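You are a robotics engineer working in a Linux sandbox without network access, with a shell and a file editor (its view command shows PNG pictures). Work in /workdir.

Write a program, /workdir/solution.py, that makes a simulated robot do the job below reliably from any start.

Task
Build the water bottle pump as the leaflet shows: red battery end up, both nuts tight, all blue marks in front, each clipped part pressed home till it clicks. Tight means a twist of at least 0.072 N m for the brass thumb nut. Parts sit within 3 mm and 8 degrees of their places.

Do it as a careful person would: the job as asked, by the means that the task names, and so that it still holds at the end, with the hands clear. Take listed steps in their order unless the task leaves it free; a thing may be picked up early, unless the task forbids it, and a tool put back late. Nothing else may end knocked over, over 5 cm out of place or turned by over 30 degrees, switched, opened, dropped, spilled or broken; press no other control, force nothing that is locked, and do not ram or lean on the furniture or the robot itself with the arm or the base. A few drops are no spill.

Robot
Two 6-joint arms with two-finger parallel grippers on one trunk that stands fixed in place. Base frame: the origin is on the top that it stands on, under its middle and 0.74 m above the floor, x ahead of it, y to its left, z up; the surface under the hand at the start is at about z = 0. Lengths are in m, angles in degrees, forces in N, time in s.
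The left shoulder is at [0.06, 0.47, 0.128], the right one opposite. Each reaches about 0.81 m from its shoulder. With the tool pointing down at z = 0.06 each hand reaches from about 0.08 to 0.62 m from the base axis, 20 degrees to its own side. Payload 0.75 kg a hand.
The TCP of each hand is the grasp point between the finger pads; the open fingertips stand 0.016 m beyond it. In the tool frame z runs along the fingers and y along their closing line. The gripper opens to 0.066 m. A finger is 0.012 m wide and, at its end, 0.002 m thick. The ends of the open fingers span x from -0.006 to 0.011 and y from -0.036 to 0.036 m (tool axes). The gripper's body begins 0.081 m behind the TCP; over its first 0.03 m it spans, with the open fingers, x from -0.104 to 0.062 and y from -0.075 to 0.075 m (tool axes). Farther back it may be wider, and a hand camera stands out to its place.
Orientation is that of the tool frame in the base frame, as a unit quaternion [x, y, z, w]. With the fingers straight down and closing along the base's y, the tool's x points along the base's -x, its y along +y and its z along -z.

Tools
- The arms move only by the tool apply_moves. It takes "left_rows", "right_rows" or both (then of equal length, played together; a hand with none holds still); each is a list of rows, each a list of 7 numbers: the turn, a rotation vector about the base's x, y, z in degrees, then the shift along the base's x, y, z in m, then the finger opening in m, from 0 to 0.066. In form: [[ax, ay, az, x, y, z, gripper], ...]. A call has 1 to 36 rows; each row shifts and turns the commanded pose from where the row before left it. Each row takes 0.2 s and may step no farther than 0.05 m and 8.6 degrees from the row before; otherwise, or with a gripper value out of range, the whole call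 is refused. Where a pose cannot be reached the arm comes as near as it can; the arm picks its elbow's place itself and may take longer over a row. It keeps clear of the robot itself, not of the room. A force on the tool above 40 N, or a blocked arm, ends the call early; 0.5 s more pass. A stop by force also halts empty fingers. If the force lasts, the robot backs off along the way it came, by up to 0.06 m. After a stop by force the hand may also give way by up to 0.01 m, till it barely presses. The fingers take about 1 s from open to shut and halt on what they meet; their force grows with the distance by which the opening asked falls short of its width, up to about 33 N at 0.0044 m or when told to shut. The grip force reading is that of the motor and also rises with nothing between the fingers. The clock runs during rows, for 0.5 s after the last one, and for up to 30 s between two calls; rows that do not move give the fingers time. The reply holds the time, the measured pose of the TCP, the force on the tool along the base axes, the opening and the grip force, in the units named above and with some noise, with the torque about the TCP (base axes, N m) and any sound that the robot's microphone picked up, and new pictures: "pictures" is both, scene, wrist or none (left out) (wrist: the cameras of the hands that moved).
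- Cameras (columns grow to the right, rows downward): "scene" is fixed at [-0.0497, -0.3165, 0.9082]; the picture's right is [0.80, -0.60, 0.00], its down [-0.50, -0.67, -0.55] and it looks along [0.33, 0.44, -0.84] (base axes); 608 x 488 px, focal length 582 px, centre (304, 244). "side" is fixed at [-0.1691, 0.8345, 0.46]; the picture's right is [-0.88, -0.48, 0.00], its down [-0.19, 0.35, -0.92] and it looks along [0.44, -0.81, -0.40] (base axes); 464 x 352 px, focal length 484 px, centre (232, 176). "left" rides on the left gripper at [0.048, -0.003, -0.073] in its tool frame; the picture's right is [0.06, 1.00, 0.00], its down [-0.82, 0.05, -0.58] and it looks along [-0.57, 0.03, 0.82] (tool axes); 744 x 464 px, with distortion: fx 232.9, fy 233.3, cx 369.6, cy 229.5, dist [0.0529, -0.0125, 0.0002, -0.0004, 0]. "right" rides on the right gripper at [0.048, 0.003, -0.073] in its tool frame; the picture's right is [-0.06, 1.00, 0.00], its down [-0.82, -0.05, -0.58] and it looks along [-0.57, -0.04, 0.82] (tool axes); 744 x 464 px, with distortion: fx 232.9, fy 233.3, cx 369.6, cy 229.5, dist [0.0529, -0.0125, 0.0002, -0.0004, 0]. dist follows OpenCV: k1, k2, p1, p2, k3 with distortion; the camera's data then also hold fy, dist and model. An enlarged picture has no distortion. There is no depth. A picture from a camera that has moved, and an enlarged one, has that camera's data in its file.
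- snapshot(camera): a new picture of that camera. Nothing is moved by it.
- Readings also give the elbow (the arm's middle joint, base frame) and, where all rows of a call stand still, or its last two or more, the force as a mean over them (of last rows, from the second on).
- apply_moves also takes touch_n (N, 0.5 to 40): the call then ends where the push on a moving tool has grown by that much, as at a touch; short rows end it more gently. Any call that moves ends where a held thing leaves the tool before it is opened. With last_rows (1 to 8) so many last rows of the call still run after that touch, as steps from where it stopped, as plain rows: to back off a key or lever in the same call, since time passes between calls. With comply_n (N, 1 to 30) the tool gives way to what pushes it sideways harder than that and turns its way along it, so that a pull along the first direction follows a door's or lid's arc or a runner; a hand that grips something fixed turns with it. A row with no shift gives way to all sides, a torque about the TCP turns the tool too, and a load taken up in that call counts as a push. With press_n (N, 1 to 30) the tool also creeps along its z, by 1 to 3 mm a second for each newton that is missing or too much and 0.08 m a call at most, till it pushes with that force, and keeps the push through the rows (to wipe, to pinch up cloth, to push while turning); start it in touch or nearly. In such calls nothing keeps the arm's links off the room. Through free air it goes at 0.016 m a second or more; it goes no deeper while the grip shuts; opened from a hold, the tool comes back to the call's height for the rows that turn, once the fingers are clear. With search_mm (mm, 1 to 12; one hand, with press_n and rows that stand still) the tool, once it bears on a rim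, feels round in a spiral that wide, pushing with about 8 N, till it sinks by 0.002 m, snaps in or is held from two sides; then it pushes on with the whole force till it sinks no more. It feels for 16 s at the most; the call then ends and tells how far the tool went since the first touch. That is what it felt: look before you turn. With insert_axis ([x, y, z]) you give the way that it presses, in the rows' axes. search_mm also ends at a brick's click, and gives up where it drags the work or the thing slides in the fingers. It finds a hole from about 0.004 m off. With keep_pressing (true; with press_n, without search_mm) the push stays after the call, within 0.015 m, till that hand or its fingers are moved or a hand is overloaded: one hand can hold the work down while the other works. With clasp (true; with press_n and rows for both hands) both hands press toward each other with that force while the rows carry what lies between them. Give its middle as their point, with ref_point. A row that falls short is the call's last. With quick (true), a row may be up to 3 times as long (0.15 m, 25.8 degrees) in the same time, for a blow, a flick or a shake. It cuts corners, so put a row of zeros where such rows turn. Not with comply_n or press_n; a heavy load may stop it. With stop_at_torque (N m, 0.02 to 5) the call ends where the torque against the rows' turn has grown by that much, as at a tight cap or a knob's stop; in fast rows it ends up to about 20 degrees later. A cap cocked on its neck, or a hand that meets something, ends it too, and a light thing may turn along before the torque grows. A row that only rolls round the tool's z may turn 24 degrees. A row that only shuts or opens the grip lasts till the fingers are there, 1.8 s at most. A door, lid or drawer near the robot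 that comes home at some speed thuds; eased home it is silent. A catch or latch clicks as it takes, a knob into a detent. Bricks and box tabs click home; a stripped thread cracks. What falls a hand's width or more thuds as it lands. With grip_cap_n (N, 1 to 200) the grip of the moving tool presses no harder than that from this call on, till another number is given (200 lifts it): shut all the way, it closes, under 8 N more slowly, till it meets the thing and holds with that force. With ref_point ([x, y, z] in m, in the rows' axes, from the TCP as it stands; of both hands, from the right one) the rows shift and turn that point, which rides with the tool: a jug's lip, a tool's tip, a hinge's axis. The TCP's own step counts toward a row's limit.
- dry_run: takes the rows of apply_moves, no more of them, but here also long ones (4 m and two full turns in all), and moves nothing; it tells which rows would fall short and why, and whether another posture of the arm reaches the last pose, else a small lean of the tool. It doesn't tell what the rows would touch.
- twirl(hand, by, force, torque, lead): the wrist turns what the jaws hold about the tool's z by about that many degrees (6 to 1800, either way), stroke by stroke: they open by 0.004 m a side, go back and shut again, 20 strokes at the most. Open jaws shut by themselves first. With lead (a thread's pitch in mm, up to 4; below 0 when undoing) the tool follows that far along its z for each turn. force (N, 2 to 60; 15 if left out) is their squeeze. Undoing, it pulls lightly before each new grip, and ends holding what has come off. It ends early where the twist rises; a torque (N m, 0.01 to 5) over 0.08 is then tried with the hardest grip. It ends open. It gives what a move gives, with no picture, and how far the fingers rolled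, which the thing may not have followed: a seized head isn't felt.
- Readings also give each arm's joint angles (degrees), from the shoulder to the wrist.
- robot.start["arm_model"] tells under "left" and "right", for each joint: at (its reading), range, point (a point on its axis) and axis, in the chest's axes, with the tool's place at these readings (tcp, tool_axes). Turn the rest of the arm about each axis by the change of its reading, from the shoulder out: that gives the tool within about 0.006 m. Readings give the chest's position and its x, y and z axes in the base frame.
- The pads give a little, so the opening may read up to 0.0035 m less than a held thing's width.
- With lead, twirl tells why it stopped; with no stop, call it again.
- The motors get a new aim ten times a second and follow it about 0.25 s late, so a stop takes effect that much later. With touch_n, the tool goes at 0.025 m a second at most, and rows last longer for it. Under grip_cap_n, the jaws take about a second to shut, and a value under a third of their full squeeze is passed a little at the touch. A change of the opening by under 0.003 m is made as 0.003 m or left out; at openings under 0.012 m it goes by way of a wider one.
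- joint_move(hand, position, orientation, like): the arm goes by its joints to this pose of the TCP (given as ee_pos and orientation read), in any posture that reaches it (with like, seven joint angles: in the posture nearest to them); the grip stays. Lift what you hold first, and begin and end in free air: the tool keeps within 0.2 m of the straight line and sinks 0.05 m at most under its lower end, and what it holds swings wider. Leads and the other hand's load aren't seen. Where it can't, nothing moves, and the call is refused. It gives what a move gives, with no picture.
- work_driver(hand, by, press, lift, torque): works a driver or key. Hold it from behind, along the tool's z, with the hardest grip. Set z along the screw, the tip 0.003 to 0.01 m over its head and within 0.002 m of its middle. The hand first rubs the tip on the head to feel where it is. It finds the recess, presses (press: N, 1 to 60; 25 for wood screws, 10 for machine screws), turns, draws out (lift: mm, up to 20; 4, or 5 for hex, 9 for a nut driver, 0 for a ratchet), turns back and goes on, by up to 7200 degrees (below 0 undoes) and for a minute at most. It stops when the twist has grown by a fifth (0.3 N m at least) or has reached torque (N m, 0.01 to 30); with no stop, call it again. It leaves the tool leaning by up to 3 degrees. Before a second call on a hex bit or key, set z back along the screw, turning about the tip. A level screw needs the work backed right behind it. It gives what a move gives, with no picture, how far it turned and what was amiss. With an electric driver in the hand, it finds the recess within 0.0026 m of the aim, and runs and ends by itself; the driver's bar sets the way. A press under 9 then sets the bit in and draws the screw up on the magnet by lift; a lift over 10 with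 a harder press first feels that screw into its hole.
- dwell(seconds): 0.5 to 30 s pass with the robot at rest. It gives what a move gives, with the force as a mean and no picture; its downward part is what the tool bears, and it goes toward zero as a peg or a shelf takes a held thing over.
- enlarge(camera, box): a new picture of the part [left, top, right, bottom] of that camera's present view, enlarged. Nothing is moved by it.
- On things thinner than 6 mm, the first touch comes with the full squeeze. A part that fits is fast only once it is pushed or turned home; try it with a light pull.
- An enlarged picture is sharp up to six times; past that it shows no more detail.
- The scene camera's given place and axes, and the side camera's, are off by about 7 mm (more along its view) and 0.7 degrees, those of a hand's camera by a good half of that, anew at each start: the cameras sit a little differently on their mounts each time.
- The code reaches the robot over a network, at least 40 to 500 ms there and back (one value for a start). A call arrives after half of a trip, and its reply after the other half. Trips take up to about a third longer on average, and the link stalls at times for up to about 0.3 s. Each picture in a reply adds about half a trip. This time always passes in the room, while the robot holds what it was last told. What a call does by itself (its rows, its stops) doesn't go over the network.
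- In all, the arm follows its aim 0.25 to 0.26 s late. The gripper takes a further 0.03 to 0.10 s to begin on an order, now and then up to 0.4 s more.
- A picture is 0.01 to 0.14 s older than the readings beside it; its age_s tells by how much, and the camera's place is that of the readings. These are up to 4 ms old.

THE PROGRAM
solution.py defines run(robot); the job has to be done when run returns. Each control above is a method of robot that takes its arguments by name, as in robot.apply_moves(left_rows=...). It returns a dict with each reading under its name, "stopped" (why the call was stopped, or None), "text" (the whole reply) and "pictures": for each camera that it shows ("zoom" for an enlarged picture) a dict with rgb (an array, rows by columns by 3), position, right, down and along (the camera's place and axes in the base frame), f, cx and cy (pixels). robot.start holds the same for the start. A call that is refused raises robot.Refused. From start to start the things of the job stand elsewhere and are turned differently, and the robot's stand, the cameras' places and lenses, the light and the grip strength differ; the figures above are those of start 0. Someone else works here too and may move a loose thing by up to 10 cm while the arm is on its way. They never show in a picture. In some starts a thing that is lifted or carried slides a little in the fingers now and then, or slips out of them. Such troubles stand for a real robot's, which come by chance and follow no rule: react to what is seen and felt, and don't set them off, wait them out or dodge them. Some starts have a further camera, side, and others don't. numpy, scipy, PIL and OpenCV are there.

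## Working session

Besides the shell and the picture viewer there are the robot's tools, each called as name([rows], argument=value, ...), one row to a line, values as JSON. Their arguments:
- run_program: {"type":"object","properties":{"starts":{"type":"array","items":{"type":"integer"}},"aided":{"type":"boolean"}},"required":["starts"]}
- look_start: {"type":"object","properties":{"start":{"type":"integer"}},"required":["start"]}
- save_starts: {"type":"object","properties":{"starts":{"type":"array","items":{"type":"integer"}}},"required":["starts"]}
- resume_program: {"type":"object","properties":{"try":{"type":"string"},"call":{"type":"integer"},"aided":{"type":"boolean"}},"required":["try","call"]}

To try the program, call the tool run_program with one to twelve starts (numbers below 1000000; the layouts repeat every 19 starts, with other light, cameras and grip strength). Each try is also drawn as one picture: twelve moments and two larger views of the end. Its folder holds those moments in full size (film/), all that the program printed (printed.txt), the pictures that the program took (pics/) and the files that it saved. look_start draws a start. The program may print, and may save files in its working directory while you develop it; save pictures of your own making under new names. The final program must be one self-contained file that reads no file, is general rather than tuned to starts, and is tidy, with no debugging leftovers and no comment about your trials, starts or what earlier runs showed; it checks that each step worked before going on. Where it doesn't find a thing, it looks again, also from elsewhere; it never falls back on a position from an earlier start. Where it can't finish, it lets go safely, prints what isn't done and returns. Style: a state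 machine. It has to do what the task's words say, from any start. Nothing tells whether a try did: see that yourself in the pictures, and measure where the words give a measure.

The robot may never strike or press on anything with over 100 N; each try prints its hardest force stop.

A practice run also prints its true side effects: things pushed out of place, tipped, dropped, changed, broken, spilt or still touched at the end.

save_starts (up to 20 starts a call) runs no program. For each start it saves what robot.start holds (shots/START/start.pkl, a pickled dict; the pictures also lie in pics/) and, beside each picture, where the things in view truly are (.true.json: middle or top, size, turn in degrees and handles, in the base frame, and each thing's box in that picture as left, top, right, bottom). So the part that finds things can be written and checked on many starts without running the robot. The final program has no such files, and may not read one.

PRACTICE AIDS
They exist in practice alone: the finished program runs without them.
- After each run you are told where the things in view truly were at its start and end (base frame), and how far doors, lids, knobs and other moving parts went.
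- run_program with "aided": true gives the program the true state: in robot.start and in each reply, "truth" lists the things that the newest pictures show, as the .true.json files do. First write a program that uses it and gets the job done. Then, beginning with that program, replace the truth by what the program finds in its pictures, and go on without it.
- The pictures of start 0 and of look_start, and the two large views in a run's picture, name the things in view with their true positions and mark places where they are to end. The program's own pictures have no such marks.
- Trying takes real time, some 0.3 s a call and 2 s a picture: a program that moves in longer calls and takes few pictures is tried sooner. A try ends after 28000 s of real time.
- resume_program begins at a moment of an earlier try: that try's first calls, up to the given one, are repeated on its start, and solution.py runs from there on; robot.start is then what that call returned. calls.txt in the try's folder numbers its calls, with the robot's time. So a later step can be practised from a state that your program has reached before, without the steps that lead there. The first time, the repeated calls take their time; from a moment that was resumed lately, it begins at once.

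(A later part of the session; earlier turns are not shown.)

```bash
cd /workdir && cat src/a_geom.py src/b_shapes.py src/c_parts.py
```

```text
import itertools
from dataclasses import dataclass, replace
from functools import lru_cache

import cv2
import numpy as np
from scipy.spatial import ConvexHull
from scipy.spatial.transform import Rotation

MM = 0.001
DEG = np.pi / 180
EX, EY, EZ = np.eye(3)


# ---------------------------------------------------------------------------
# Geometry: poses are 4 x 4 matrices, twists are [turn, shift]
# ---------------------------------------------------------------------------

def norm(v):
    return np.sqrt((np.asarray(v) ** 2).sum(-1))


def unit(v):
    return v / np.maximum(norm(v), 1e-12)[..., None]


def rot(vector):
    return cv2.Rodrigues(np.asarray(vector, float))[0]


def rotvec(matrix):
    return Rotation.from_matrix(matrix[..., :3, :3]).as_rotvec()


def pose(R=None, p=(0, 0, 0)):
    T = np.eye(4)
    if R is not None:
        T[:3, :3] = R
    T[:3, 3] = p
    return T


def shift(x=0.0, y=0.0, z=0.0):
    return pose(None, (x, y, z))


def turn(axis, degrees):
    return pose(rot(np.asarray(axis) * degrees * DEG))


def inv(T):
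    return np.linalg.inv(T)


def apply(T, points):
    return np.asarray(points) @ T[:3, :3].T + T[:3, 3]


def nudged(T, twist):
    """T turned about its own origin and shifted, both along the outer axes."""
    return pose(rot(twist[:3]) @ T[:3, :3], T[:3, 3] + twist[3:])


def twist_between(A, B):
    return np.r_[rotvec(B[:3, :3] @ A[:3, :3].T), B[:3, 3] - A[:3, 3]]


def swing(a, b):
    """The shortest rotation that takes direction a to direction b."""
    axis = np.cross(a, b)
    if norm(axis) < 1e-9:
        return np.eye(3) if a @ b > 0 else rot(np.pi * unit(np.cross(a, EX + 0.3 * EY)))
    return rot(unit(axis) * np.arctan2(norm(axis), a @ b))


def angle(a, b):
    return np.arctan2(norm(np.cross(a, b)), np.dot(a, b))


def ball(middle, radius):
    """Points on a sphere."""
    return middle + radius * unit(np.array([way for way in itertools.product((-1.0, 0.0, 1.0), repeat=3) if any(way)]))


def level_grid(xs, ys, step):
    return np.array([(x, y, 0) for y in np.arange(*ys, step) for x in np.arange(*xs, step)])


def wrap(a):
    return (a + np.pi) % (2 * np.pi) - np.pi


class Chain:
    """Kinematics of one arm: waist, shoulder, elbow and a three-axis wrist."""

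    JOINTS = [0, 1, 3, 4, 5, 6]

    def __init__(self, model, chest):
        at = np.array(model["at"])[self.JOINTS] * DEG
        points = np.array(model["point"])[self.JOINTS] + chest
        axes = np.array(model["axis"])[self.JOINTS]
        self.shoulder, elbow, wrist = points[1], points[2], points[4]
        tcp = np.array(model["tcp"]) + chest
        self.upper, self.fore, self.hand = norm(elbow - self.shoulder), norm(wrist - elbow), norm(tcp - wrist)
        self.signs = np.sign([axes[0, 2], 1, 1, axes[3] @ (wrist - elbow), 1, axes[5] @ (tcp - wrist)])
        self.limits = np.sort(np.array(model["range"])[self.JOINTS] * DEG * self.signs[:, None], axis=1)
        rise = elbow - self.shoulder
        self.crook = np.arctan2(rise @ np.cross(axes[1], EZ), rise[2]) - at[1]

    def from_reading(self, angles):
        return np.array(angles)[self.JOINTS] * DEG * self.signs

    def to_reading(self, q):
        return np.insert(q * self.signs / DEG, 2, 0.0).tolist()

    def links(self, q):
        """The tool's pose, and a point on and the direction of each joint's axis."""
        R1 = rot(EZ * q[0])
        R3 = R1 @ rot(EY * (q[1] + q[2]))
        R4 = R3 @ rot(EZ * q[3])
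        R6 = R4 @ rot(EY * q[4]) @ rot(EZ * q[5])
        elbow = self.shoulder + self.upper * (R1 @ rot(EY * (q[1] + self.crook)))[:, 2]
        wrist = elbow + self.fore * R3[:, 2]
        points = np.array([self.shoulder, self.shoulder, elbow, wrist, wrist, wrist])
        axes = np.array([EZ, R1[:, 1], R1[:, 1], R3[:, 2], R4[:, 1], R6[:, 2]])
        return pose(R6, wrist + self.hand * R6[:, 2]), points, axes

    def forward(self, q):
        return self.links(q)[0]

    def jacobian(self, q):
        T, points, axes = self.links(q)
        return np.vstack([axes.T, np.cross(axes, T[:3, 3] - points).T])

    def inverse(self, T):
        """Joint angles for one tool pose or many; out of reach, the arm is stretched."""
        R = T[..., :3, :3]
        w = T[..., :3, 3] - self.hand * R[..., 2] - self.shoulder
        reach = norm(w)
        q0 = np.arctan2(w[..., 1], w[..., 0])
        cosine = (reach ** 2 - self.upper ** 2 - self.fore ** 2) / (2 * self.upper * self.fore)
        bend = np.arccos(np.clip(cosine, -1, 1))
        lean = (np.arccos(w[..., 2] / reach)
                - np.arctan2(self.fore * np.sin(bend), self.upper + self.fore * np.cos(bend)))
        forearm = Rotation.from_euler("ZY", np.stack([q0, lean + bend], -1).reshape(-1, 2)).as_matrix()
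        W = np.swapaxes(forearm.reshape(R.shape), -1, -2) @ R
        return np.stack([q0, lean - self.crook, bend + self.crook, np.arctan2(W[..., 1, 2], W[..., 0, 2]),
                         np.arccos(np.clip(W[..., 2, 2], -1, 1)), np.arctan2(W[..., 2, 1], -W[..., 2, 0])], -1)

    def room(self, q):
        """How far (rad) the joints are from their limits and from a stretched elbow or wrist."""
        room = np.minimum(q - self.limits[:, 0], self.limits[:, 1] - q).min(-1)
        return np.minimum(room, np.minimum(q[..., 2] - self.crook, q[..., 4]) - 10 * DEG)


# ---------------------------------------------------------------------------
# Shapes: they give the edges to look for and the distances to keep
# ---------------------------------------------------------------------------

CORE = -999.0


def spaced(length, step):
    """Fractions that divide a length into pieces of about one step."""
    count = max(1, round(length / step))
    return (np.arange(count) + 0.5) / count


class Solid:
    """A profile of (radius, height) corners in mm, swept round a rectangle of half sizes `half`.

    The profile runs anticlockwise; the radius CORE fills the middle.  `paint` names the colour of
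    all faces, or of each face in turn."""

    def __init__(self, profile, paint, half=(0, 0), at=(0, 0, 0), step=1.0, rims=True):
        self.corners = np.array([complex(*corner) for corner in profile]) * MM
        self.half, self.step = np.array(half) * MM, step * MM
        self.at = at if np.shape(at) == (4, 4) else pose(None, np.array(at) * MM)
        self.back = inv(self.at)
        sides = np.roll(self.corners, -1) - self.corners
        self.lengths = np.abs(sides)
        self.ways = sides / self.lengths
        self.normals = -1j * self.ways
        self.real = self.corners.real > 0.5 * CORE * MM
        self.paint = np.resize(paint.split(), len(profile))
        extent = self.half + self.corners.real.max()
        self.box = apply(self.at, list(itertools.product(
            (-extent[0], extent[0]), (-extent[1], extent[1]), (self.corners.imag.min(), self.corners.imag.max()))))
        self.hubs = self.half * np.array([[1, 1], [-1, 1], [-1, -1], [1, -1]])
        self.rims = np.concatenate([self.rim(i) for i in np.flatnonzero(self.real)], axis=1)
        if not rims:
            self.rims = self.rims[:, :0]

    def loop(self, corner, step):
        """Points round the solid at one place of the profile, with their level outward directions."""
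        feet, outward = [], []
        for k in range(4):
            if corner.real > 0:
                turns = (k + spaced(corner.real * np.pi / 2, step)) * np.pi / 2
                feet.append(np.tile(self.hubs[k], (len(turns), 1)))
                outward.append(turns)
            side = self.hubs[(k + 1) % 4] - self.hubs[k]
            if norm(side) > 0:
                inset = max(0.0, -corner.real)
                along = inset + spaced(norm(side) - 2 * inset, step) * (norm(side) - 2 * inset)
                feet.append(self.hubs[k] + np.outer(along, unit(side)))
                outward.append(np.full(len(along), (k + 1) * np.pi / 2))
        feet, turns = np.vstack(feet), np.concatenate(outward)
        outward = np.column_stack([np.cos(turns), np.sin(turns), 0 * turns])
        return np.column_stack([feet, np.full(len(feet), corner.imag)]) + corner.real * outward, outward

    def rim(self, i):
        """Points, tangents and the two faces' normals along the edge at corner i."""
        points, outward = self.loop(self.corners[i], self.step)
        faces = [n.real * outward + n.imag * EZ for n in (self.normals[i - 1], self.normals[i])]
        return np.array([points, np.cross(EZ, outward), *faces])

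    def outline(self, eye):
        """The same along the lines where a curved face turns away from the eye."""
        lines = []
        for i in np.flatnonzero(self.real & np.roll(self.real, -1) & (self.normals.real > 0.2)):
            if self.lengths[i] < 0.9 * self.step:
                continue
            start, n = self.corners[i], self.normals[i]
            along = start + spaced(self.lengths[i], self.step) * self.lengths[i] * self.ways[i]
            for k, hub in enumerate(self.hubs):
                if start.real == 0:
                    pairs = [(k * np.pi / 2, (k + 1) * np.pi / 2)]
                else:
                    sight = complex(*(eye[:2] - hub))
                    cosine = (start.real - n.imag * (eye[2] - start.imag) / n.real) / (abs(sight) + 1e-9)
                    turns = np.angle(sight) + np.array([-1, 1]) * np.arccos(np.clip(cosine, -1, 1))
                    pairs = [(t, t) for t in turns if abs(cosine) < 1 and int(t // (np.pi / 2)) % 4 == k]
                for pair in pairs:
                    out = [np.array([np.cos(t), np.sin(t), 0]) for t in pair]
                    points = np.r_[hub, 0] + np.outer(along.real, out[0]) + np.outer(along.imag, EZ)
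                    rest = [self.ways[i].real * out[0] + self.ways[i].imag * EZ]
                    rest += [n.real * o + n.imag * EZ for o in out]
                    lines.append(np.array([points, *(np.broadcast_to(v, points.shape) for v in rest)]))
        return lines

    def edges(self, eye):
        """Points, tangents and outward directions of the edges that face the eye."""
        eye = apply(self.back, eye)
        points, tangents, first, second = np.concatenate([self.rims, *self.outline(eye)], axis=1)
        sight = unit(eye - points)
        facing = np.maximum((sight * first).sum(1), (sight * second).sum(1)) > -1e-6
        R = self.at[:3, :3]
        return np.array([apply(self.at, points), tangents @ R.T, unit(first + second) @ R.T])[:, facing]

    def skin(self, step):
        """Points spread over the faces, with their normals and paints."""
        inner = -self.half.min()
        for i in np.flatnonzero(self.real | np.roll(self.real, -1)):
            start, end = (complex(max(c.real, inner), c.imag) for c in np.roll(self.corners, -i)[:2])
            if abs(end - start) > 1.4 * MM:
                for t in spaced(abs(end - start), step):
                    points, outward = self.loop(start + t * (end - start), step)
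                    normals = self.normals[i].real * outward + self.normals[i].imag * EZ
                    yield apply(self.at, points), normals @ self.at[:3, :3].T, np.full(len(points), self.paint[i])

    def distance(self, points):
        points = apply(self.back, points)
        x, y = np.abs(points[:, 0]) - self.half[0], np.abs(points[:, 1]) - self.half[1]
        radius = np.hypot(np.maximum(x, 0), np.maximum(y, 0)) + np.minimum(np.maximum(x, y), 0)
        local = ((radius + 1j * points[:, 2])[:, None] - self.corners) * self.ways.conj()
        gaps = np.abs(local - np.clip(local.real, 0, self.lengths))
        nearest = np.arange(len(points)), gaps.argmin(1)
        return np.where(local.imag[nearest] > 1e-9, -1, 1) * gaps[nearest]


def block(size, at, paint, step=1.0):
    """A box of `size` whose underside has its middle at `at`, in mm."""
    return Solid([(CORE, 0), (0, 0), (0, size[2]), (CORE, size[2])], paint, (size[0] / 2, size[1] / 2), at, step)


def filled(profile, paint, **options):
    return Solid([(CORE, profile[0][1]), *profile, (CORE, profile[-1][1])], paint, **options)


def tube(inner, outer, bottom, top, paint, **options):
    return Solid([(inner, bottom), (outer, bottom), (outer, top), (inner, top)], paint, **options)


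def bar(start, end, radius, paint):
    start, end = np.array(start, float), np.array(end, float)
    at = pose(swing(EZ, unit(end - start)), start * MM)
    return filled([(radius, 0), (radius, norm(end - start))], paint, at=at, step=2, rims=False)


class Volume:
    """Something within the bounds of some corners that can tell its `distance` from points."""

    def __init__(self, corners):
        self.low, self.high = corners.min(0), corners.max(0)
        self.middle, self.radius = (self.low + self.high) / 2, norm(self.high - self.low) / 2

    def hides(self, points, eye):
        """Which points cannot be seen from the eye because of it."""
        rays = unit(eye - points) + 1e-12
        crossings = np.array([self.low - points, self.high - points]) / rays
        travelled = np.maximum(crossings.min(0).max(1), 0.0) + 0.1 * MM
        end = np.minimum(crossings.max(0).min(1), norm(eye - points))
        hidden = np.zeros(len(points), bool)
        live = np.flatnonzero(travelled < end)
        for k in range(24):
            if len(live) == 0:
                break
            gaps = self.distance(points[live] + travelled[live, None] * rays[live])
            hidden[live] = gaps < 0
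            travelled[live] += gaps + (0.4 + 0.12 * k) * MM
            live = live[(gaps >= 0) & (travelled[live] < end[live])]
        return hidden


class Shape(Volume):
    def __init__(self, *solids):
        super().__init__(np.vstack([solid.box for solid in solids]))
        self.solids = solids
        skin = [patch for solid in solids for patch in solid.skin(max(2.5 * MM, self.radius / 14))]
        self.points, self.normals, self.paints = (np.concatenate(column) for column in zip(*skin))
        self.hull = np.vstack([self.points, *(apply(solid.at, solid.rims[0, ::3]) for solid in solids)])

    def edges(self, eye):
        return np.concatenate([solid.edges(eye) for solid in self.solids], axis=1)

    def distance(self, points, far=0.02):
        """Signed distance; beyond `far` it is only a lower bound."""
        gaps = norm(np.maximum(np.maximum(self.low - points, points - self.high), 0))
        near = gaps < far
        if near.any():
            gaps[near] = np.min([solid.distance(points[near]) for solid in self.solids], axis=0)
        return gaps


@dataclass(eq=False)
class Body:
    shape: Volume
    T: np.ndarray

    @property
    def middle(self):
        return apply(self.T, self.shape.middle)

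    def distance(self, points, far=0.02):
        return self.shape.distance((points - self.T[:3, 3]) @ self.T[:3, :3], far)

    def hides(self, points, eye):
        back = inv(self.T)
        return self.shape.hides(apply(back, points), apply(back, eye))


def lofted(*slices):
    """The corners of level rectangles, each given as (z, x from, x to, y from, y to) in mm."""
    return np.array([(x, y, z) for z, *ends in slices for x in ends[:2] for y in ends[2:]]) * MM


class Hulls(Volume):
    """The union of the convex hulls of sets of corners."""

    def __init__(self, *corner_sets):
        super().__init__(np.vstack(corner_sets))
        hulls = [ConvexHull(corners) for corners in corner_sets]
        planes = [np.unique(hull.equations.round(5), axis=0) for hull in hulls]
        self.planes, self.firsts = np.vstack(planes), np.cumsum([0, *map(len, planes[:-1])])
        sides = [hull.points[np.delete(face, k)] for hull in hulls for i, face in enumerate(hull.simplices)
                 for k, j in enumerate(hull.neighbors[i]) if i < j and norm(hull.equations[i] - hull.equations[j]) > 1e-4]
        self.points = np.vstack([*corner_sets, *(a + np.outer(spaced(norm(b - a), 14 * MM), b - a) for a, b in sides)])

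    def distance(self, points, far=None):
        gaps = self.planes[:, :3] @ points.T + self.planes[:, 3:]
        return np.min([part.max(0) for part in np.split(gaps, self.firsts[1:])], axis=0)


# ---------------------------------------------------------------------------
# The kit's parts, in mm, each upright as it sits in the pump with its front toward -x
# ---------------------------------------------------------------------------

OVAL = (0, 18)
BASE = Shape(
    filled([(28.55, 23.45), (28.55, 33.95), (25.4, 33.95), (25.4, 37.25), (23.3, 39.95)], "pale", half=OVAL, step=2),
    Solid([(8.05, 39.95), (12.4, 39.95), (12.4, 45.8), (9.35, 45.95), (8.05, 43.65)], "pale", at=(0, 11, 0)),
    Solid([(9.4, 39.95), (12.1, 39.95), (12.1, 53.85), (10.7, 53.95), (9.4, 51.65)], "dark", at=(0, -15.5, 0)),
    *(filled([(1.98, 39.95), (1.98, 116.5)], "steel", at=(0, y, 0), rims=False) for y in (-34, 34)))
VALVE = Shape(filled([(7.52, 0.15), (7.52, 11.2), (4, 14.8)], "red"))
BATTERY = Shape(filled([(8.91, 0.4), (8.91, 53.5), (8.91, 62.9)], "blue blue red red red"),
                filled([(3.93, 62.9), (3.93, 64.5)], "steel"))
HEAD = Shape(Solid([(CORE, 9), (8.2, 9), (8.2, 0), (13, 0), (13, 8.95), (13, 12.05), (13, 21.6), (12.6, 22.1),
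                    (5.6, 22.1), (4.4, 19.5), (4.4, 15), (CORE, 15)], "dark" + " cream" * 3 + " dark" + " cream" * 7))
MOTOR = Shape(filled([(2.7, 0), (3.75, 1), (3.75, 5.4)], "brass"),
              filled([(12, 5.4), (12, 34.35), (12, 38.8)], "steel steel dark dark dark"))
SPACER = Shape(tube(2.58, 5.97, 0, 66.9, "white"))
NUT = Shape(Solid([(2.4, 0), (7.2, 0), (7.3, 9.5), (6.9, 10), (2.4, 10)], "brass"))
RING = Shape(Solid([(9.7, 0), (16, 0), (16, 7.5), (15.6, 8), (9.7, 8)], "sky"))
KEY = Shape(filled([(2.9, 0), (2.9, 5.5)], "steel"), filled([(11.75, 5.5), (11.75, 13.2), (11.2, 14)], "steel"))
SHELL = Shape(tube(26, 28.5, 0, 94.4, "gloss gloss gloss dark", half=OVAL, step=2))
SHELL_MARK = np.array([(-28.7, y, z) for y in range(-5, 6, 2) for z in (3, 5.5, 8)]) * MM
SHELL_TURNS = shift(*SHELL.middle) @ np.array([np.eye(4), *(turn(axis, 180) for axis in np.eye(3))]) @ shift(*-SHELL.middle)
LID = Shape(
    filled([(25.4, 0), (25.4, 5.9), (28.5, 5.9), (28.5, 15.4), (26.05, 18)], "dark", half=OVAL, step=2),
    Solid([(3.3, 18), (8.87, 18), (8.87, 26.3), (4.5, 26.4), (3.3, 24.8)], "white", at=(0, -16, 0)),
    Solid([(4.4, 18), (8.03, 18), (8.03, 26), (5.6, 26), (4.4, 23.8)], "steel", at=(0, 26, 0)))
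SPOUT_LINE = [(0, 0, 23.9), (0, 0, 35.3), (0, 2.5, 40.1), (0, 7.1, 42.65), (0, 56.3, 48.5), (0, 60.8, 47.6),
              (0, 64.5, 44.2), (0, 70.4, 29.45)]
SPOUT_ARM = unit(np.subtract(SPOUT_LINE[4], SPOUT_LINE[3]))
SPOUT = Shape(filled([(2.75, 0.1), (3.82, 1.2), (3.82, 7)], "steel"), filled([(7.33, 7), (7.33, 23.9)], "dark", step=0.6),
              *(bar(a, b, 3.47, "steel") for a, b in zip(SPOUT_LINE, SPOUT_LINE[1:])))
CIRCUIT = Shape(
    block((21.9, 79.9, 1.6), (0, 0, 0), "green"), *(block((9.1, 40.1, 1.6), (x, 0, 0), "green") for x in (-15.5, 15.5)),
    block((13.8, 13.8, 8.6), (0, 0, 1.6), "dark"), block((8.2, 14.1, 0.3), (-16, 0, 6.2), "blue"),
    filled([(3.05, 10.2), (3.05, 11.7)], "red"), *(tube(3, 3.01, 0, 1.6, "green", at=(0, y, 0)) for y in (-34, 34)))
BOARD_TOP = 9 * MM
BOARD = Shape(block((269.7, 619.7, 8.7), (-20, 0, -9), "board", step=6))
HOLDERS = [Shape(solid) for solid in (
    tube(9.55, 13, 0.4, 11, "dark", at=(-35, 100, 0)), tube(4.55, 13.05, 0.4, 7, "dark", at=(-105, 225, 0)),
    tube(3.7, 10.5, 0.4, 8, "dark", at=(-105, -245, 0)), tube(4.3, 9.4, 0.2, 8.8, "dark", at=(50, -283, 0)),
    block((15.8, 6, 43.6), (50, -246, 0), "dark", step=2), tube(35, 35.95, 0, 13, "dark", step=2),
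    *(block((31.6, 7.1, 11.8), (50, y, 0), "dark", step=2) for y in (141.8, 188.2)),
    *(block((8.9, 33.5, 28.5), (x, 0, 0), "dark", step=2) for x in (-33.4, 33.4)))]
```

```bash
cd /workdir && cat src/c_tkinds.py src/e_arm.py
```

```text
FINGERTIP = np.array([2.5, 0, 15.7]) * MM
DOWN = np.diag([-1.0, 1.0, -1.0])


@dataclass(eq=False)
class Grasp:
    """The tool's pose in a part's frame; only a `final` grasp will do for fitting the part."""
    T: np.ndarray
    width: float
    cost: float
    final: bool

    @property
    def is_pinch(self):
        return self.width < 5.5 * MM


def grasps(point, width, bites, pitches, facings=(0,), final=True, offset=2, axis=EZ):
    """Grasps of a point (mm) on an axis that the fingertips pass by each bite, pitched either way about the closing line."""
    return [Grasp(pose(swing(EZ, axis), np.array(point) * MM) @ turn(EZ, facing) @ turn(EY, pitch) @ pose(DOWN)
                  @ shift(-offset * MM, 0, bite * MM - FINGERTIP[2]), width * MM, 0.25 * rank, final)
            for rank, bite in enumerate(bites) for facing in facings for pitch in sorted({*pitches, *np.negative(pitches)})]


def pinches(*settings):
    """Grasps of the shell's wall at its round sides, each by its pitch and the fingertips' x and depth (mm).

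    They go only so deep that the inner finger, which widens toward its root, stays clear of the rim."""
    return [Grasp(way_round @ shift(0, 44.5 * MM, SHELL.high[2]) @ turn(EZ, facing) @ shift(x * MM, 0, -depth * MM)
                  @ turn(EY, pitch) @ pose(DOWN) @ shift(*-FINGERTIP), 5 * MM, 0.12 * rank, False)
            for rank, (pitch, x, depth) in enumerate(settings) for facing in (0, 180) for way_round in SHELL_TURNS]


@dataclass(eq=False)
class Kind:
    """What there is to know of a kind of part.

    `cue` is the paint that gives it away (None: only its edges do), `tilts` are the ways in which it may be found,
    `rests` those in which it may be put down, and `entry` is how far above its seat (mm) it first meets the pump.
    A part that clips in has `pushes`, the ways of setting the fingertips on it.
    Some parts can be `passed` from hand to hand."""
    shape: Shape
    cue: str
    tilts: tuple
    rests: tuple
    entry: float
    grasps: list
    pushes: list = ()
    round: bool = True
    passed: bool = False


def pushes(height, opening, facings=(0,)):
    return grasps((0, 0, height), opening, (0,), (0, 10), facings, offset=2.5)


def asides(heights, width, bites, ends=None):
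    """Grasps for turning a round part over or getting it out of a corner: at each height, or else by its ends."""
    choices = [grasps((0, 0, height), width, bites, TURNING, final=False) for height in heights]
    if ends:
        choices.append(grasps((0, 0, np.mean(ends)), np.ptp(ends), (2, -2), (0,), (0, 180), final=False, axis=EY))
    return [replace(grasp, cost=grasp.cost + 0.3 * (rank > 0)) for rank, some in enumerate(choices) for grasp in some]


FLATS, BROADSIDES = (90, 270), (0, 15, 35, 145, 165, 180, 195, 215, 325, 345)
UPRIGHT, TURNING = (0, 15, 30, 45), (40, 50, 70, 90, 110, 130, 140, 165)
KINDS = dict(
    valve=Kind(VALVE, "red", (0, 25, 90, 180), (0, 90), 6.1, grasps((0, 0, 9.5), 15, (3,), UPRIGHT) + asides((6,), 15, (3,))),
    battery=Kind(BATTERY, "red", (0, 90, 180), (0, 90), 14,
                 grasps((0, 0, 54), 17.8, (7, 3.5), UPRIGHT) + asides((32, 16, 48), 17.8, (4,))),
    head=Kind(HEAD, "cream", (0, 25, 90, 155, 180), (0, 90), 8.5,
              grasps((0, 0, 13), 26, (7, 4), UPRIGHT) + asides((11,), 26, (7, 3), (0, 22.1)), pushes(22.1, 16)),
    motor=Kind(MOTOR, None, (0, 90, 180), (90,), 5.4,
               grasps((0, 0, 26), 24, (7, 4), UPRIGHT) + asides((22, 13, 31), 24, (6, 3), (0, 38.8)), pushes(38.8, 13)),
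    spacer=Kind(SPACER, None, (0, 90), (0, 90), 77,
                grasps((0, 0, 57), 11.9, (7, 3), (0, 15, 30)) + asides((45, 22), 11.9, (3.5, 2))),
    circuit=Kind(CIRCUIT, "green", (0,), (0,), 10,
                 grasps((0, 0, 0.8), 40.1, (7, 0.5), (0, 15), FLATS)
                 + grasps((0, 0, 6), 13.8, (3,), (0, 20), (0, 180), final=False), round=False),
    nut=Kind(NUT, "brass", (0, 90), (0,), 8.5,
             grasps((0, 0, 6), 14.5, (4,), (0,), offset=0) + grasps((0, 0, 6.5), 14.5, (3, 1.5), (0, 20, 40, 50), final=False)),
    shell=Kind(SHELL, "dark", (0, -90), (0, 180), 85,
               grasps((0, 0, 82), 57, (7,), UPRIGHT, FLATS) + grasps((0, 0, 14), 57, (7,), (135, 150), FLATS, final=False)
               + pinches((-40, 7.5, 7.4), (30, -7, 6.7), (-46, 7.9, 5.3), (38, -7.6, 4), (-54, 9.5, 3), (46, -9.8, 2.4)),
               pushes(94.4, 64, (56, 124, 236, 304)), round=False, passed=True),
    lid=Kind(LID, "dark", (0, 180), (0,), 5.9, grasps((0, 0, 11), 57, (4, 2), (0, 15, 30), FLATS), pushes(18, 34, FLATS),
             round=False),
    spout=Kind(SPOUT, None, (0, 90, -90), (90, -90), 7,
               grasps((0, 0, 31), 6.9, (4,), (0, 15, 30), FLATS) + grasps((0, 0, 32), 6.9, (4,), (45,), FLATS)
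               + grasps((0, 0, 13), 14.7, (4.5, 3), (90, 105, 120), BROADSIDES, final=False)
               + grasps((0, 38, 46.3), 6.9, (3.5, 1.8), (45, 65, 85, 125), BROADSIDES, final=False, axis=SPOUT_ARM),
               pushes(23.9, 9, FLATS), round=False, passed=True),
    ring=Kind(RING, "sky", (0, 25, 90), (0,), 8.3, grasps((0, 0, 5), 32, (3.5, 1.8), UPRIGHT), pushes(8, 24)),
    key=Kind(KEY, None, (0, 30, 90, 180), (0,), 5.5, grasps((0, 0, 10), 23.5, (3.5, 2), UPRIGHT), pushes(14, 13)))

# The leaflet's steps: each part and its seat in the base's frame.
STEPS = [("valve", 11, 41), ("battery", -15.5, 40.1), ("head", 11, 46.5), ("motor", 11, 63.2), ("spacer", 34, 39.95),
         ("spacer", -34, 39.95), ("circuit", 0, 107.4), ("nut", 34, 109), ("nut", -34, 109), ("shell", 0, 33.95),
         ("lid", 0, 122.45), ("spout", 26, 141.45), ("ring", -16, 140.45), ("key", -16, 143.25)]


@dataclass(eq=False)
class Part(Body):
    """A part of the kit; its pose is None while it is not known."""
    name: str
    seat: np.ndarray
    secured: bool = False
    fitted: bool = False
    mark_seen: bool = False

    @property
    def kind(self):
        return KINDS[self.name]


# ---------------------------------------------------------------------------
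# Arms: calibration of joints and camera, and moves that allow for sag and friction
# ---------------------------------------------------------------------------

WIDE_OPEN = 0.066
FINGER = lofted((15.7, -2.8, 7.8, 0, 2), (0, -10.5, 11.5, 0.3, 8), (-20, -20, 18.5, 2.4, 16.5), (-48, -31, 28, 5, 26.5),
                (-78, -22, 19, 6, 26.5))
PALM = [lofted((-72, -37, 25, -80, 80), (-105, -37, 25, -80, 80)),
        lofted((-63, 38, 66, -15, 15), (-100, 20, 66, -15, 15), (-135, 0, 25, -15, 15)),
        lofted((-88, -112, -30, -28, 28), (-145, -122, -30, -28, 28)),
        lofted((-100, -42, 42, -42, 42), (-250, -42, 42, -42, 42))]


def fingers(opening):
    return [(FINGER + EY * opening / 2) * [1, side, 1] for side in (1, -1)]


@lru_cache(maxsize=None)
def hand_hulls(opening_mm):
    return Hulls(*fingers(opening_mm * MM), *PALM)


class Trouble(Exception):
    """A step did not work out."""


class Stopped(Trouble):
    """A move was cut short, so that the commanded pose is only roughly known."""


def carry_twist(lever):
    """The matrix that restates a twist about a point `lever` farther on."""
    matrix = np.eye(6)
    matrix[3:, :3] = np.cross(np.eye(3), lever).T
    return matrix


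def paced(length, speed):
    """Marks along a way, one for each row, that close up toward its end."""
    left, step = [0.0], min(3 * MM, 0.2 * speed)
    while left[-1] + 1.7 * step < length or left[-1] + 0.2 * speed < length:
        left.append(left[-1] + step)
        step = min(2.5 * step, 0.2 * speed)
    return length - np.array(left[::-1])


class Calibration:
    """The errors of an arm's joint zeros, of its stand and of its camera's mount."""

    DOUBT = np.r_[np.array([1, 0.6, 0.6, 3, 3, 3, 0.4, 0.4, 1.5]) * DEG, np.array([15, 15, 5]) * MM,
                  np.full(3, 0.5 * DEG), np.full(3, 5 * MM)]
    FLOOR = spread_of(0.06, 0.15)

    def __init__(self, chain, mount):
        self.chain, self.drawn_mount, self.sightings = chain, mount, []
        self.spread = np.diag(self.DOUBT ** 2)
        self.adopt(np.zeros(18))

    def adopt(self, errors):
        shoulder = shift(*self.chain.shoulder)
        self.errors, self.zeros = errors, errors[:6]
        self.stand = nudged(shoulder, errors[6:12]) @ inv(shoulder)
        self.mount = nudged(self.drawn_mount, errors[12:])

    def tool(self, q):
        return self.stand @ self.chain.forward(q + self.zeros)

    def influence(self, q, point):
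        """How the errors move a frame at `point` that rides with the camera."""
        T = self.tool(q)
        return np.hstack([carry_twist(point - T[:3, 3]) @ self.chain.jacobian(q + self.zeros),
                          carry_twist(point - self.chain.shoulder),
                          carry_twist(point - apply(T, self.mount[:3, 3])) @ np.kron(np.eye(2), T[:3, :3])])

    def doubt(self, q, point):
        J = self.influence(q, point)
        return J @ self.spread @ J.T + self.FLOOR

    def add(self, q, seen, known, spread):
        """Learn from a thing whose pose is `known` and that the camera has `seen` in its own frame."""
        self.sightings.append((q, seen, known, inv(spread + self.FLOOR)))
        for trust in (1e6, 1e6, 100, 20, 20):
            H = np.diag(self.DOUBT ** -2)
            g = -H @ self.errors
            for q, seen, known, weight in self.sightings:
                miss = twist_between(self.tool(q) @ self.mount @ seen, known)
                weight = weight / (1 + miss @ weight @ miss / trust)
                J = self.influence(q, known[:3, 3])
                H, g = H + J.T @ weight @ J, g + J.T @ weight @ miss
            self.adopt(self.errors + np.linalg.solve(H, g))
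        self.spread = inv(H)


class Arm:
    SAG = np.array([0, 2.4, 2.3, 5, 2, 0]) * DEG
    FRICTION = np.array([0.31, 0.1, 0.1, 0.2, 0.17, 0.25]) * DEG
    LOAD_FRICTION = np.array([0, 1.3, 1.4, 0, 0, 0]) * DEG
    STIFFNESS = np.array([150, 320, 300, 25, 75, 20])

    def __init__(self, robot, name):
        start = robot.start
        self.robot, self.name = robot, name
        self.chain = Chain(start["arm_model"][name], np.array(start["chest position"]))
        self.lens, self.grey, self.heard = start["pictures"][name], 0.0, ""
        self.note(start)
        self.calibration = Calibration(self.chain, inv(self.chain.forward(self.q)) @ camera_pose(self.lens))
        self.aim, self.astray, self.opening, self.rows = self.q, True, WIDE_OPEN, []
        self.trim, self.lessons = np.zeros(6), 0
        self.part, self.hold, self.grasp = None, None, None

    def note(self, reply):
        R = Rotation.from_quat(reply[self.name + "_orientation"]).as_matrix()
        self.q = self.chain.inverse(pose(R, reply[self.name + "_ee_pos"]))
        self.width, self.force, self.torque = (np.array(reply[f"{self.name}_{key}"])[()]
                                               for key in ("grip_width", "contact_force", "ft_torque"))
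        self.reply = reply
        self.heard += reply.get("heard", "")

    @property
    def T(self):
        return self.calibration.tool(self.q)

    @property
    def camera(self):
        return self.T @ self.calibration.mount

    @property
    def hand(self):
        return Body(hand_hulls(round(self.width / MM)), self.T)

    @property
    def clicked(self):
        return "snap" in self.heard or "click" in self.heard

    @property
    def load(self):
        return Body(self.part.shape, self.T @ self.hold)

    def forearm(self, q):
        """Points along the forearm's axis."""
        points = apply(self.calibration.stand, self.chain.links(q + self.calibration.zeros)[1])
        return np.linspace(points[2], points[3], 8)

    def joints(self, T):
        """The readings at which the tool has the pose (or poses) T, and the room that the joints have there."""
        q = self.chain.inverse(inv(self.calibration.stand) @ T)
        read = q - self.calibration.zeros
        return read, np.minimum(self.chain.room(read), q[..., 2] - self.chain.crook - 6 * DEG)

    def play(self, q):
        """The middle and the half width of the band in which the joints may rest beside their aims."""
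        T, points, axes = self.chain.links(q)
        levers = (np.cross(EZ, apply(T, -0.1 * EZ) - points) * axes).sum(1)
        return self.SAG * levers + self.trim, self.FRICTION + self.LOAD_FRICTION * np.abs(levers)

    def aim_for(self, q, ways=0):
        sag, friction = self.play(q)
        return q - sag + ways * friction

    def rows_to(self, start, aim):
        step = twist_between(self.chain.forward(start), self.chain.forward(aim))
        only_rolls = (start == aim)[:5].all()
        if norm(step[:3]) > (23 if only_rolls else 8.5) * DEG or norm(step[3:]) > 0.049:
            return self.rows_to(start, (start + aim) / 2) + self.rows_to((start + aim) / 2, aim)
        return [[*(step[:3] / DEG).tolist(), *step[3:].tolist(), float(self.opening)]]

    def queue(self, aims):
        """Add a row for each of some joint aims to those that are to be played."""
        for aim in aims:
            self.rows += self.rows_to(self.aim, aim)
            self.aim = aim

    def send(self, aims, **options):
        self.queue(aims)
        rows, self.rows = self.rows, []
        for first in range(0, len(rows), 36):
            self.note(self.robot.apply_moves(**{self.name + "_rows": rows[first:first + 36]}, **options))
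            if self.reply["stopped"]:
                self.aim, self.astray = self.aim_for(self.q), True
                raise Stopped(self.reply["stopped"])

    def take_aim(self):
        """Make the commanded pose known by commanding the present one; only in free air."""
        aim = self.aim_for(self.q)
        T = self.chain.forward(aim)
        self.note(self.robot.joint_move(hand=self.name, position=T[:3, 3].tolist(), like=self.chain.to_reading(aim),
                                        orientation=Rotation.from_matrix(T[:3, :3]).as_quat().tolist()))
        self.aim, self.astray = aim, False

    def follow(self, path, speed=0.22):
        """Go through joint readings, slowing down toward the last."""
        self.trim, self.lessons = np.zeros(6), 0
        if self.astray:
            self.take_aim()
        path = np.array([self.q, *path])
        legs = np.diff(path, axis=0)
        twists = np.array([self.chain.jacobian(q + leg / 2) @ leg for q, leg in zip(path, legs)])
        marks = np.r_[0, np.cumsum(np.maximum(norm(twists[:, 3:]), 0.32 * norm(twists[:, :3])) + 1e-9)]
        aims = []
        for mark in paced(marks[-1], speed):
            i = min(np.searchsorted(marks, mark), len(legs)) - 1
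            q = path[i] + legs[i] * (mark - marks[i]) / (marks[i + 1] - marks[i])
            aims.append(self.aim_for(q, np.sign(legs[i])))
        self.send(aims + aims[-1:])

    def slide(self, move, speed=0.08, first=np.zeros(6), point=FINGERTIP, free=True):
        """Move a point of the tool by the twist `first` at once and then by `move` in a straight line."""
        T, q, aims = nudged(self.chain.forward(self.aim), first * [1, 1, 1, 0, 0, 0]), self.q, []
        aim, start = self.chain.inverse(T), apply(self.T, point) + first[3:]
        for mark in [*paced(norm(move), speed), norm(move)]:
            (sag, friction), tool = self.play(q), self.calibration.tool(q)
            J = (carry_twist(tool[:3, :3] @ point) @ self.chain.jacobian(q + self.calibration.zeros))[3:]
            steer = inv(self.chain.jacobian(aim))[:, 3:]
            wanted, across = start + mark * unit(move) - apply(tool, point), unit(J[:, 0])
            lead = np.zeros(3)
            if abs(wanted @ across) < 0.25 * MM:
                wanted -= across * (wanted @ across)
                lead = across * (q - sag - aim)[0] / (steer[0] @ across)
            for _ in range(200):
                miss = wanted - J @ (np.clip(q, aim + steer @ lead + sag - friction, aim + steer @ lead + sag + friction) - q)
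                if norm(miss) < 0.15 * MM:
                    break
                lead += 0.5 * miss
            T = shift(*lead) @ T
            aim = self.chain.inverse(T)
            q = np.clip(q, aim + sag - friction, aim + sag + friction)
            aims.append(aim)
        self.send(aims)
        if free:
            self.lessons += 1
            self.trim += (self.q - q) / min(self.lessons + 0.3, 3)

    def approach(self, goal, way, stops, point=FINGERTIP):
        """Bring the tool toward a pose along a line, correcting one of its points at each distance (mm) in `stops`."""
        for left in np.array(stops) * MM:
            miss = apply(goal, point) - left * way - apply(self.T, point)
            askew = twist_between(self.T, goal)[:3]
            askew *= self.lessons == 1 and norm(askew) > 0.7 * DEG
            self.slide(way * (miss @ way), first=np.r_[askew, miss - way * (miss @ way)], point=point)
            trace("  approach", left / MM, (apply(self.T, point) - apply(goal, point) + left * way) / MM, twist_between(goal, self.T)[:3] / DEG, self.force)
            if self.lessons > 1 and norm(apply(goal, point) - left * way - apply(self.T, point)) > 7 * MM:
                raise Trouble(f"the {self.name} hand has met something")

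    def bear_down(self, T, force):
        """Push the fingertips down with a force, at the height that they have, over their place in the pose T."""
        T = shift(z=(apply(self.T, FINGERTIP) - apply(T, FINGERTIP))[2]) @ T
        q = self.joints(T)[0]
        give = -force * (carry_twist(T[:3, :3] @ FINGERTIP) @ self.chain.jacobian(q + self.calibration.zeros))[5] / self.STIFFNESS
        self.send(list(np.linspace(self.aim, self.aim_for(q, np.tanh(give / self.play(q)[1])) + give, 4)[1:]))

    def relax(self):
        """Begin the next move by no longer pushing on anything."""
        self.queue([self.aim_for(self.q)])

    def roll_to(self, roll, rows=1, **options):
        self.send([np.r_[self.aim[:5], step] for step in np.linspace(self.aim[5], roll, rows + 1)[1:]], **options)

    def grip(self, opening, wait=True):
        self.opening = opening
        (self.send if wait else self.queue)([self.aim])

    def wait(self, seconds):
        self.note(self.robot.dwell(seconds=seconds))

    def view(self, points):
        """An enlarged picture of the hand's camera that just holds the points, with the fingers masked."""
        lens, local = self.lens, apply(inv(self.camera), points)
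        rays = local[:, :2] / np.maximum(local[:, 2:], 0.01)
        square = np.minimum((rays ** 2).sum(1, keepdims=True), 4)
        pixels = rays * (1 + lens["dist"][0] * square + lens["dist"][1] * square ** 2) * lens["f"] + [lens["cx"], lens["cy"]]
        full = np.array(lens["rgb"].shape[1::-1])
        size = np.clip(np.ptp(pixels, axis=0), full[1] / 6, full)
        corner = np.clip((pixels.min(0) + pixels.max(0) - size) / 2, 0, full - size)
        for _ in range(4):
            before = self.T[:3, 3]
            picture = self.robot.enlarge(camera=self.name, box=np.r_[corner, corner + size].tolist())["pictures"]["zoom"]
            self.q = self.chain.inverse(camera_pose(picture) @ inv(self.calibration.drawn_mount))
            if norm(self.T[:3, 3] - before) < 0.8 * MM:
                break
        masks = [np.vstack([ball(corner, 0.6 * MM) for corner in apply(self.T, finger)]) for finger in fingers(self.width)]
        return View(picture, self.camera, masks, self.grey)
```

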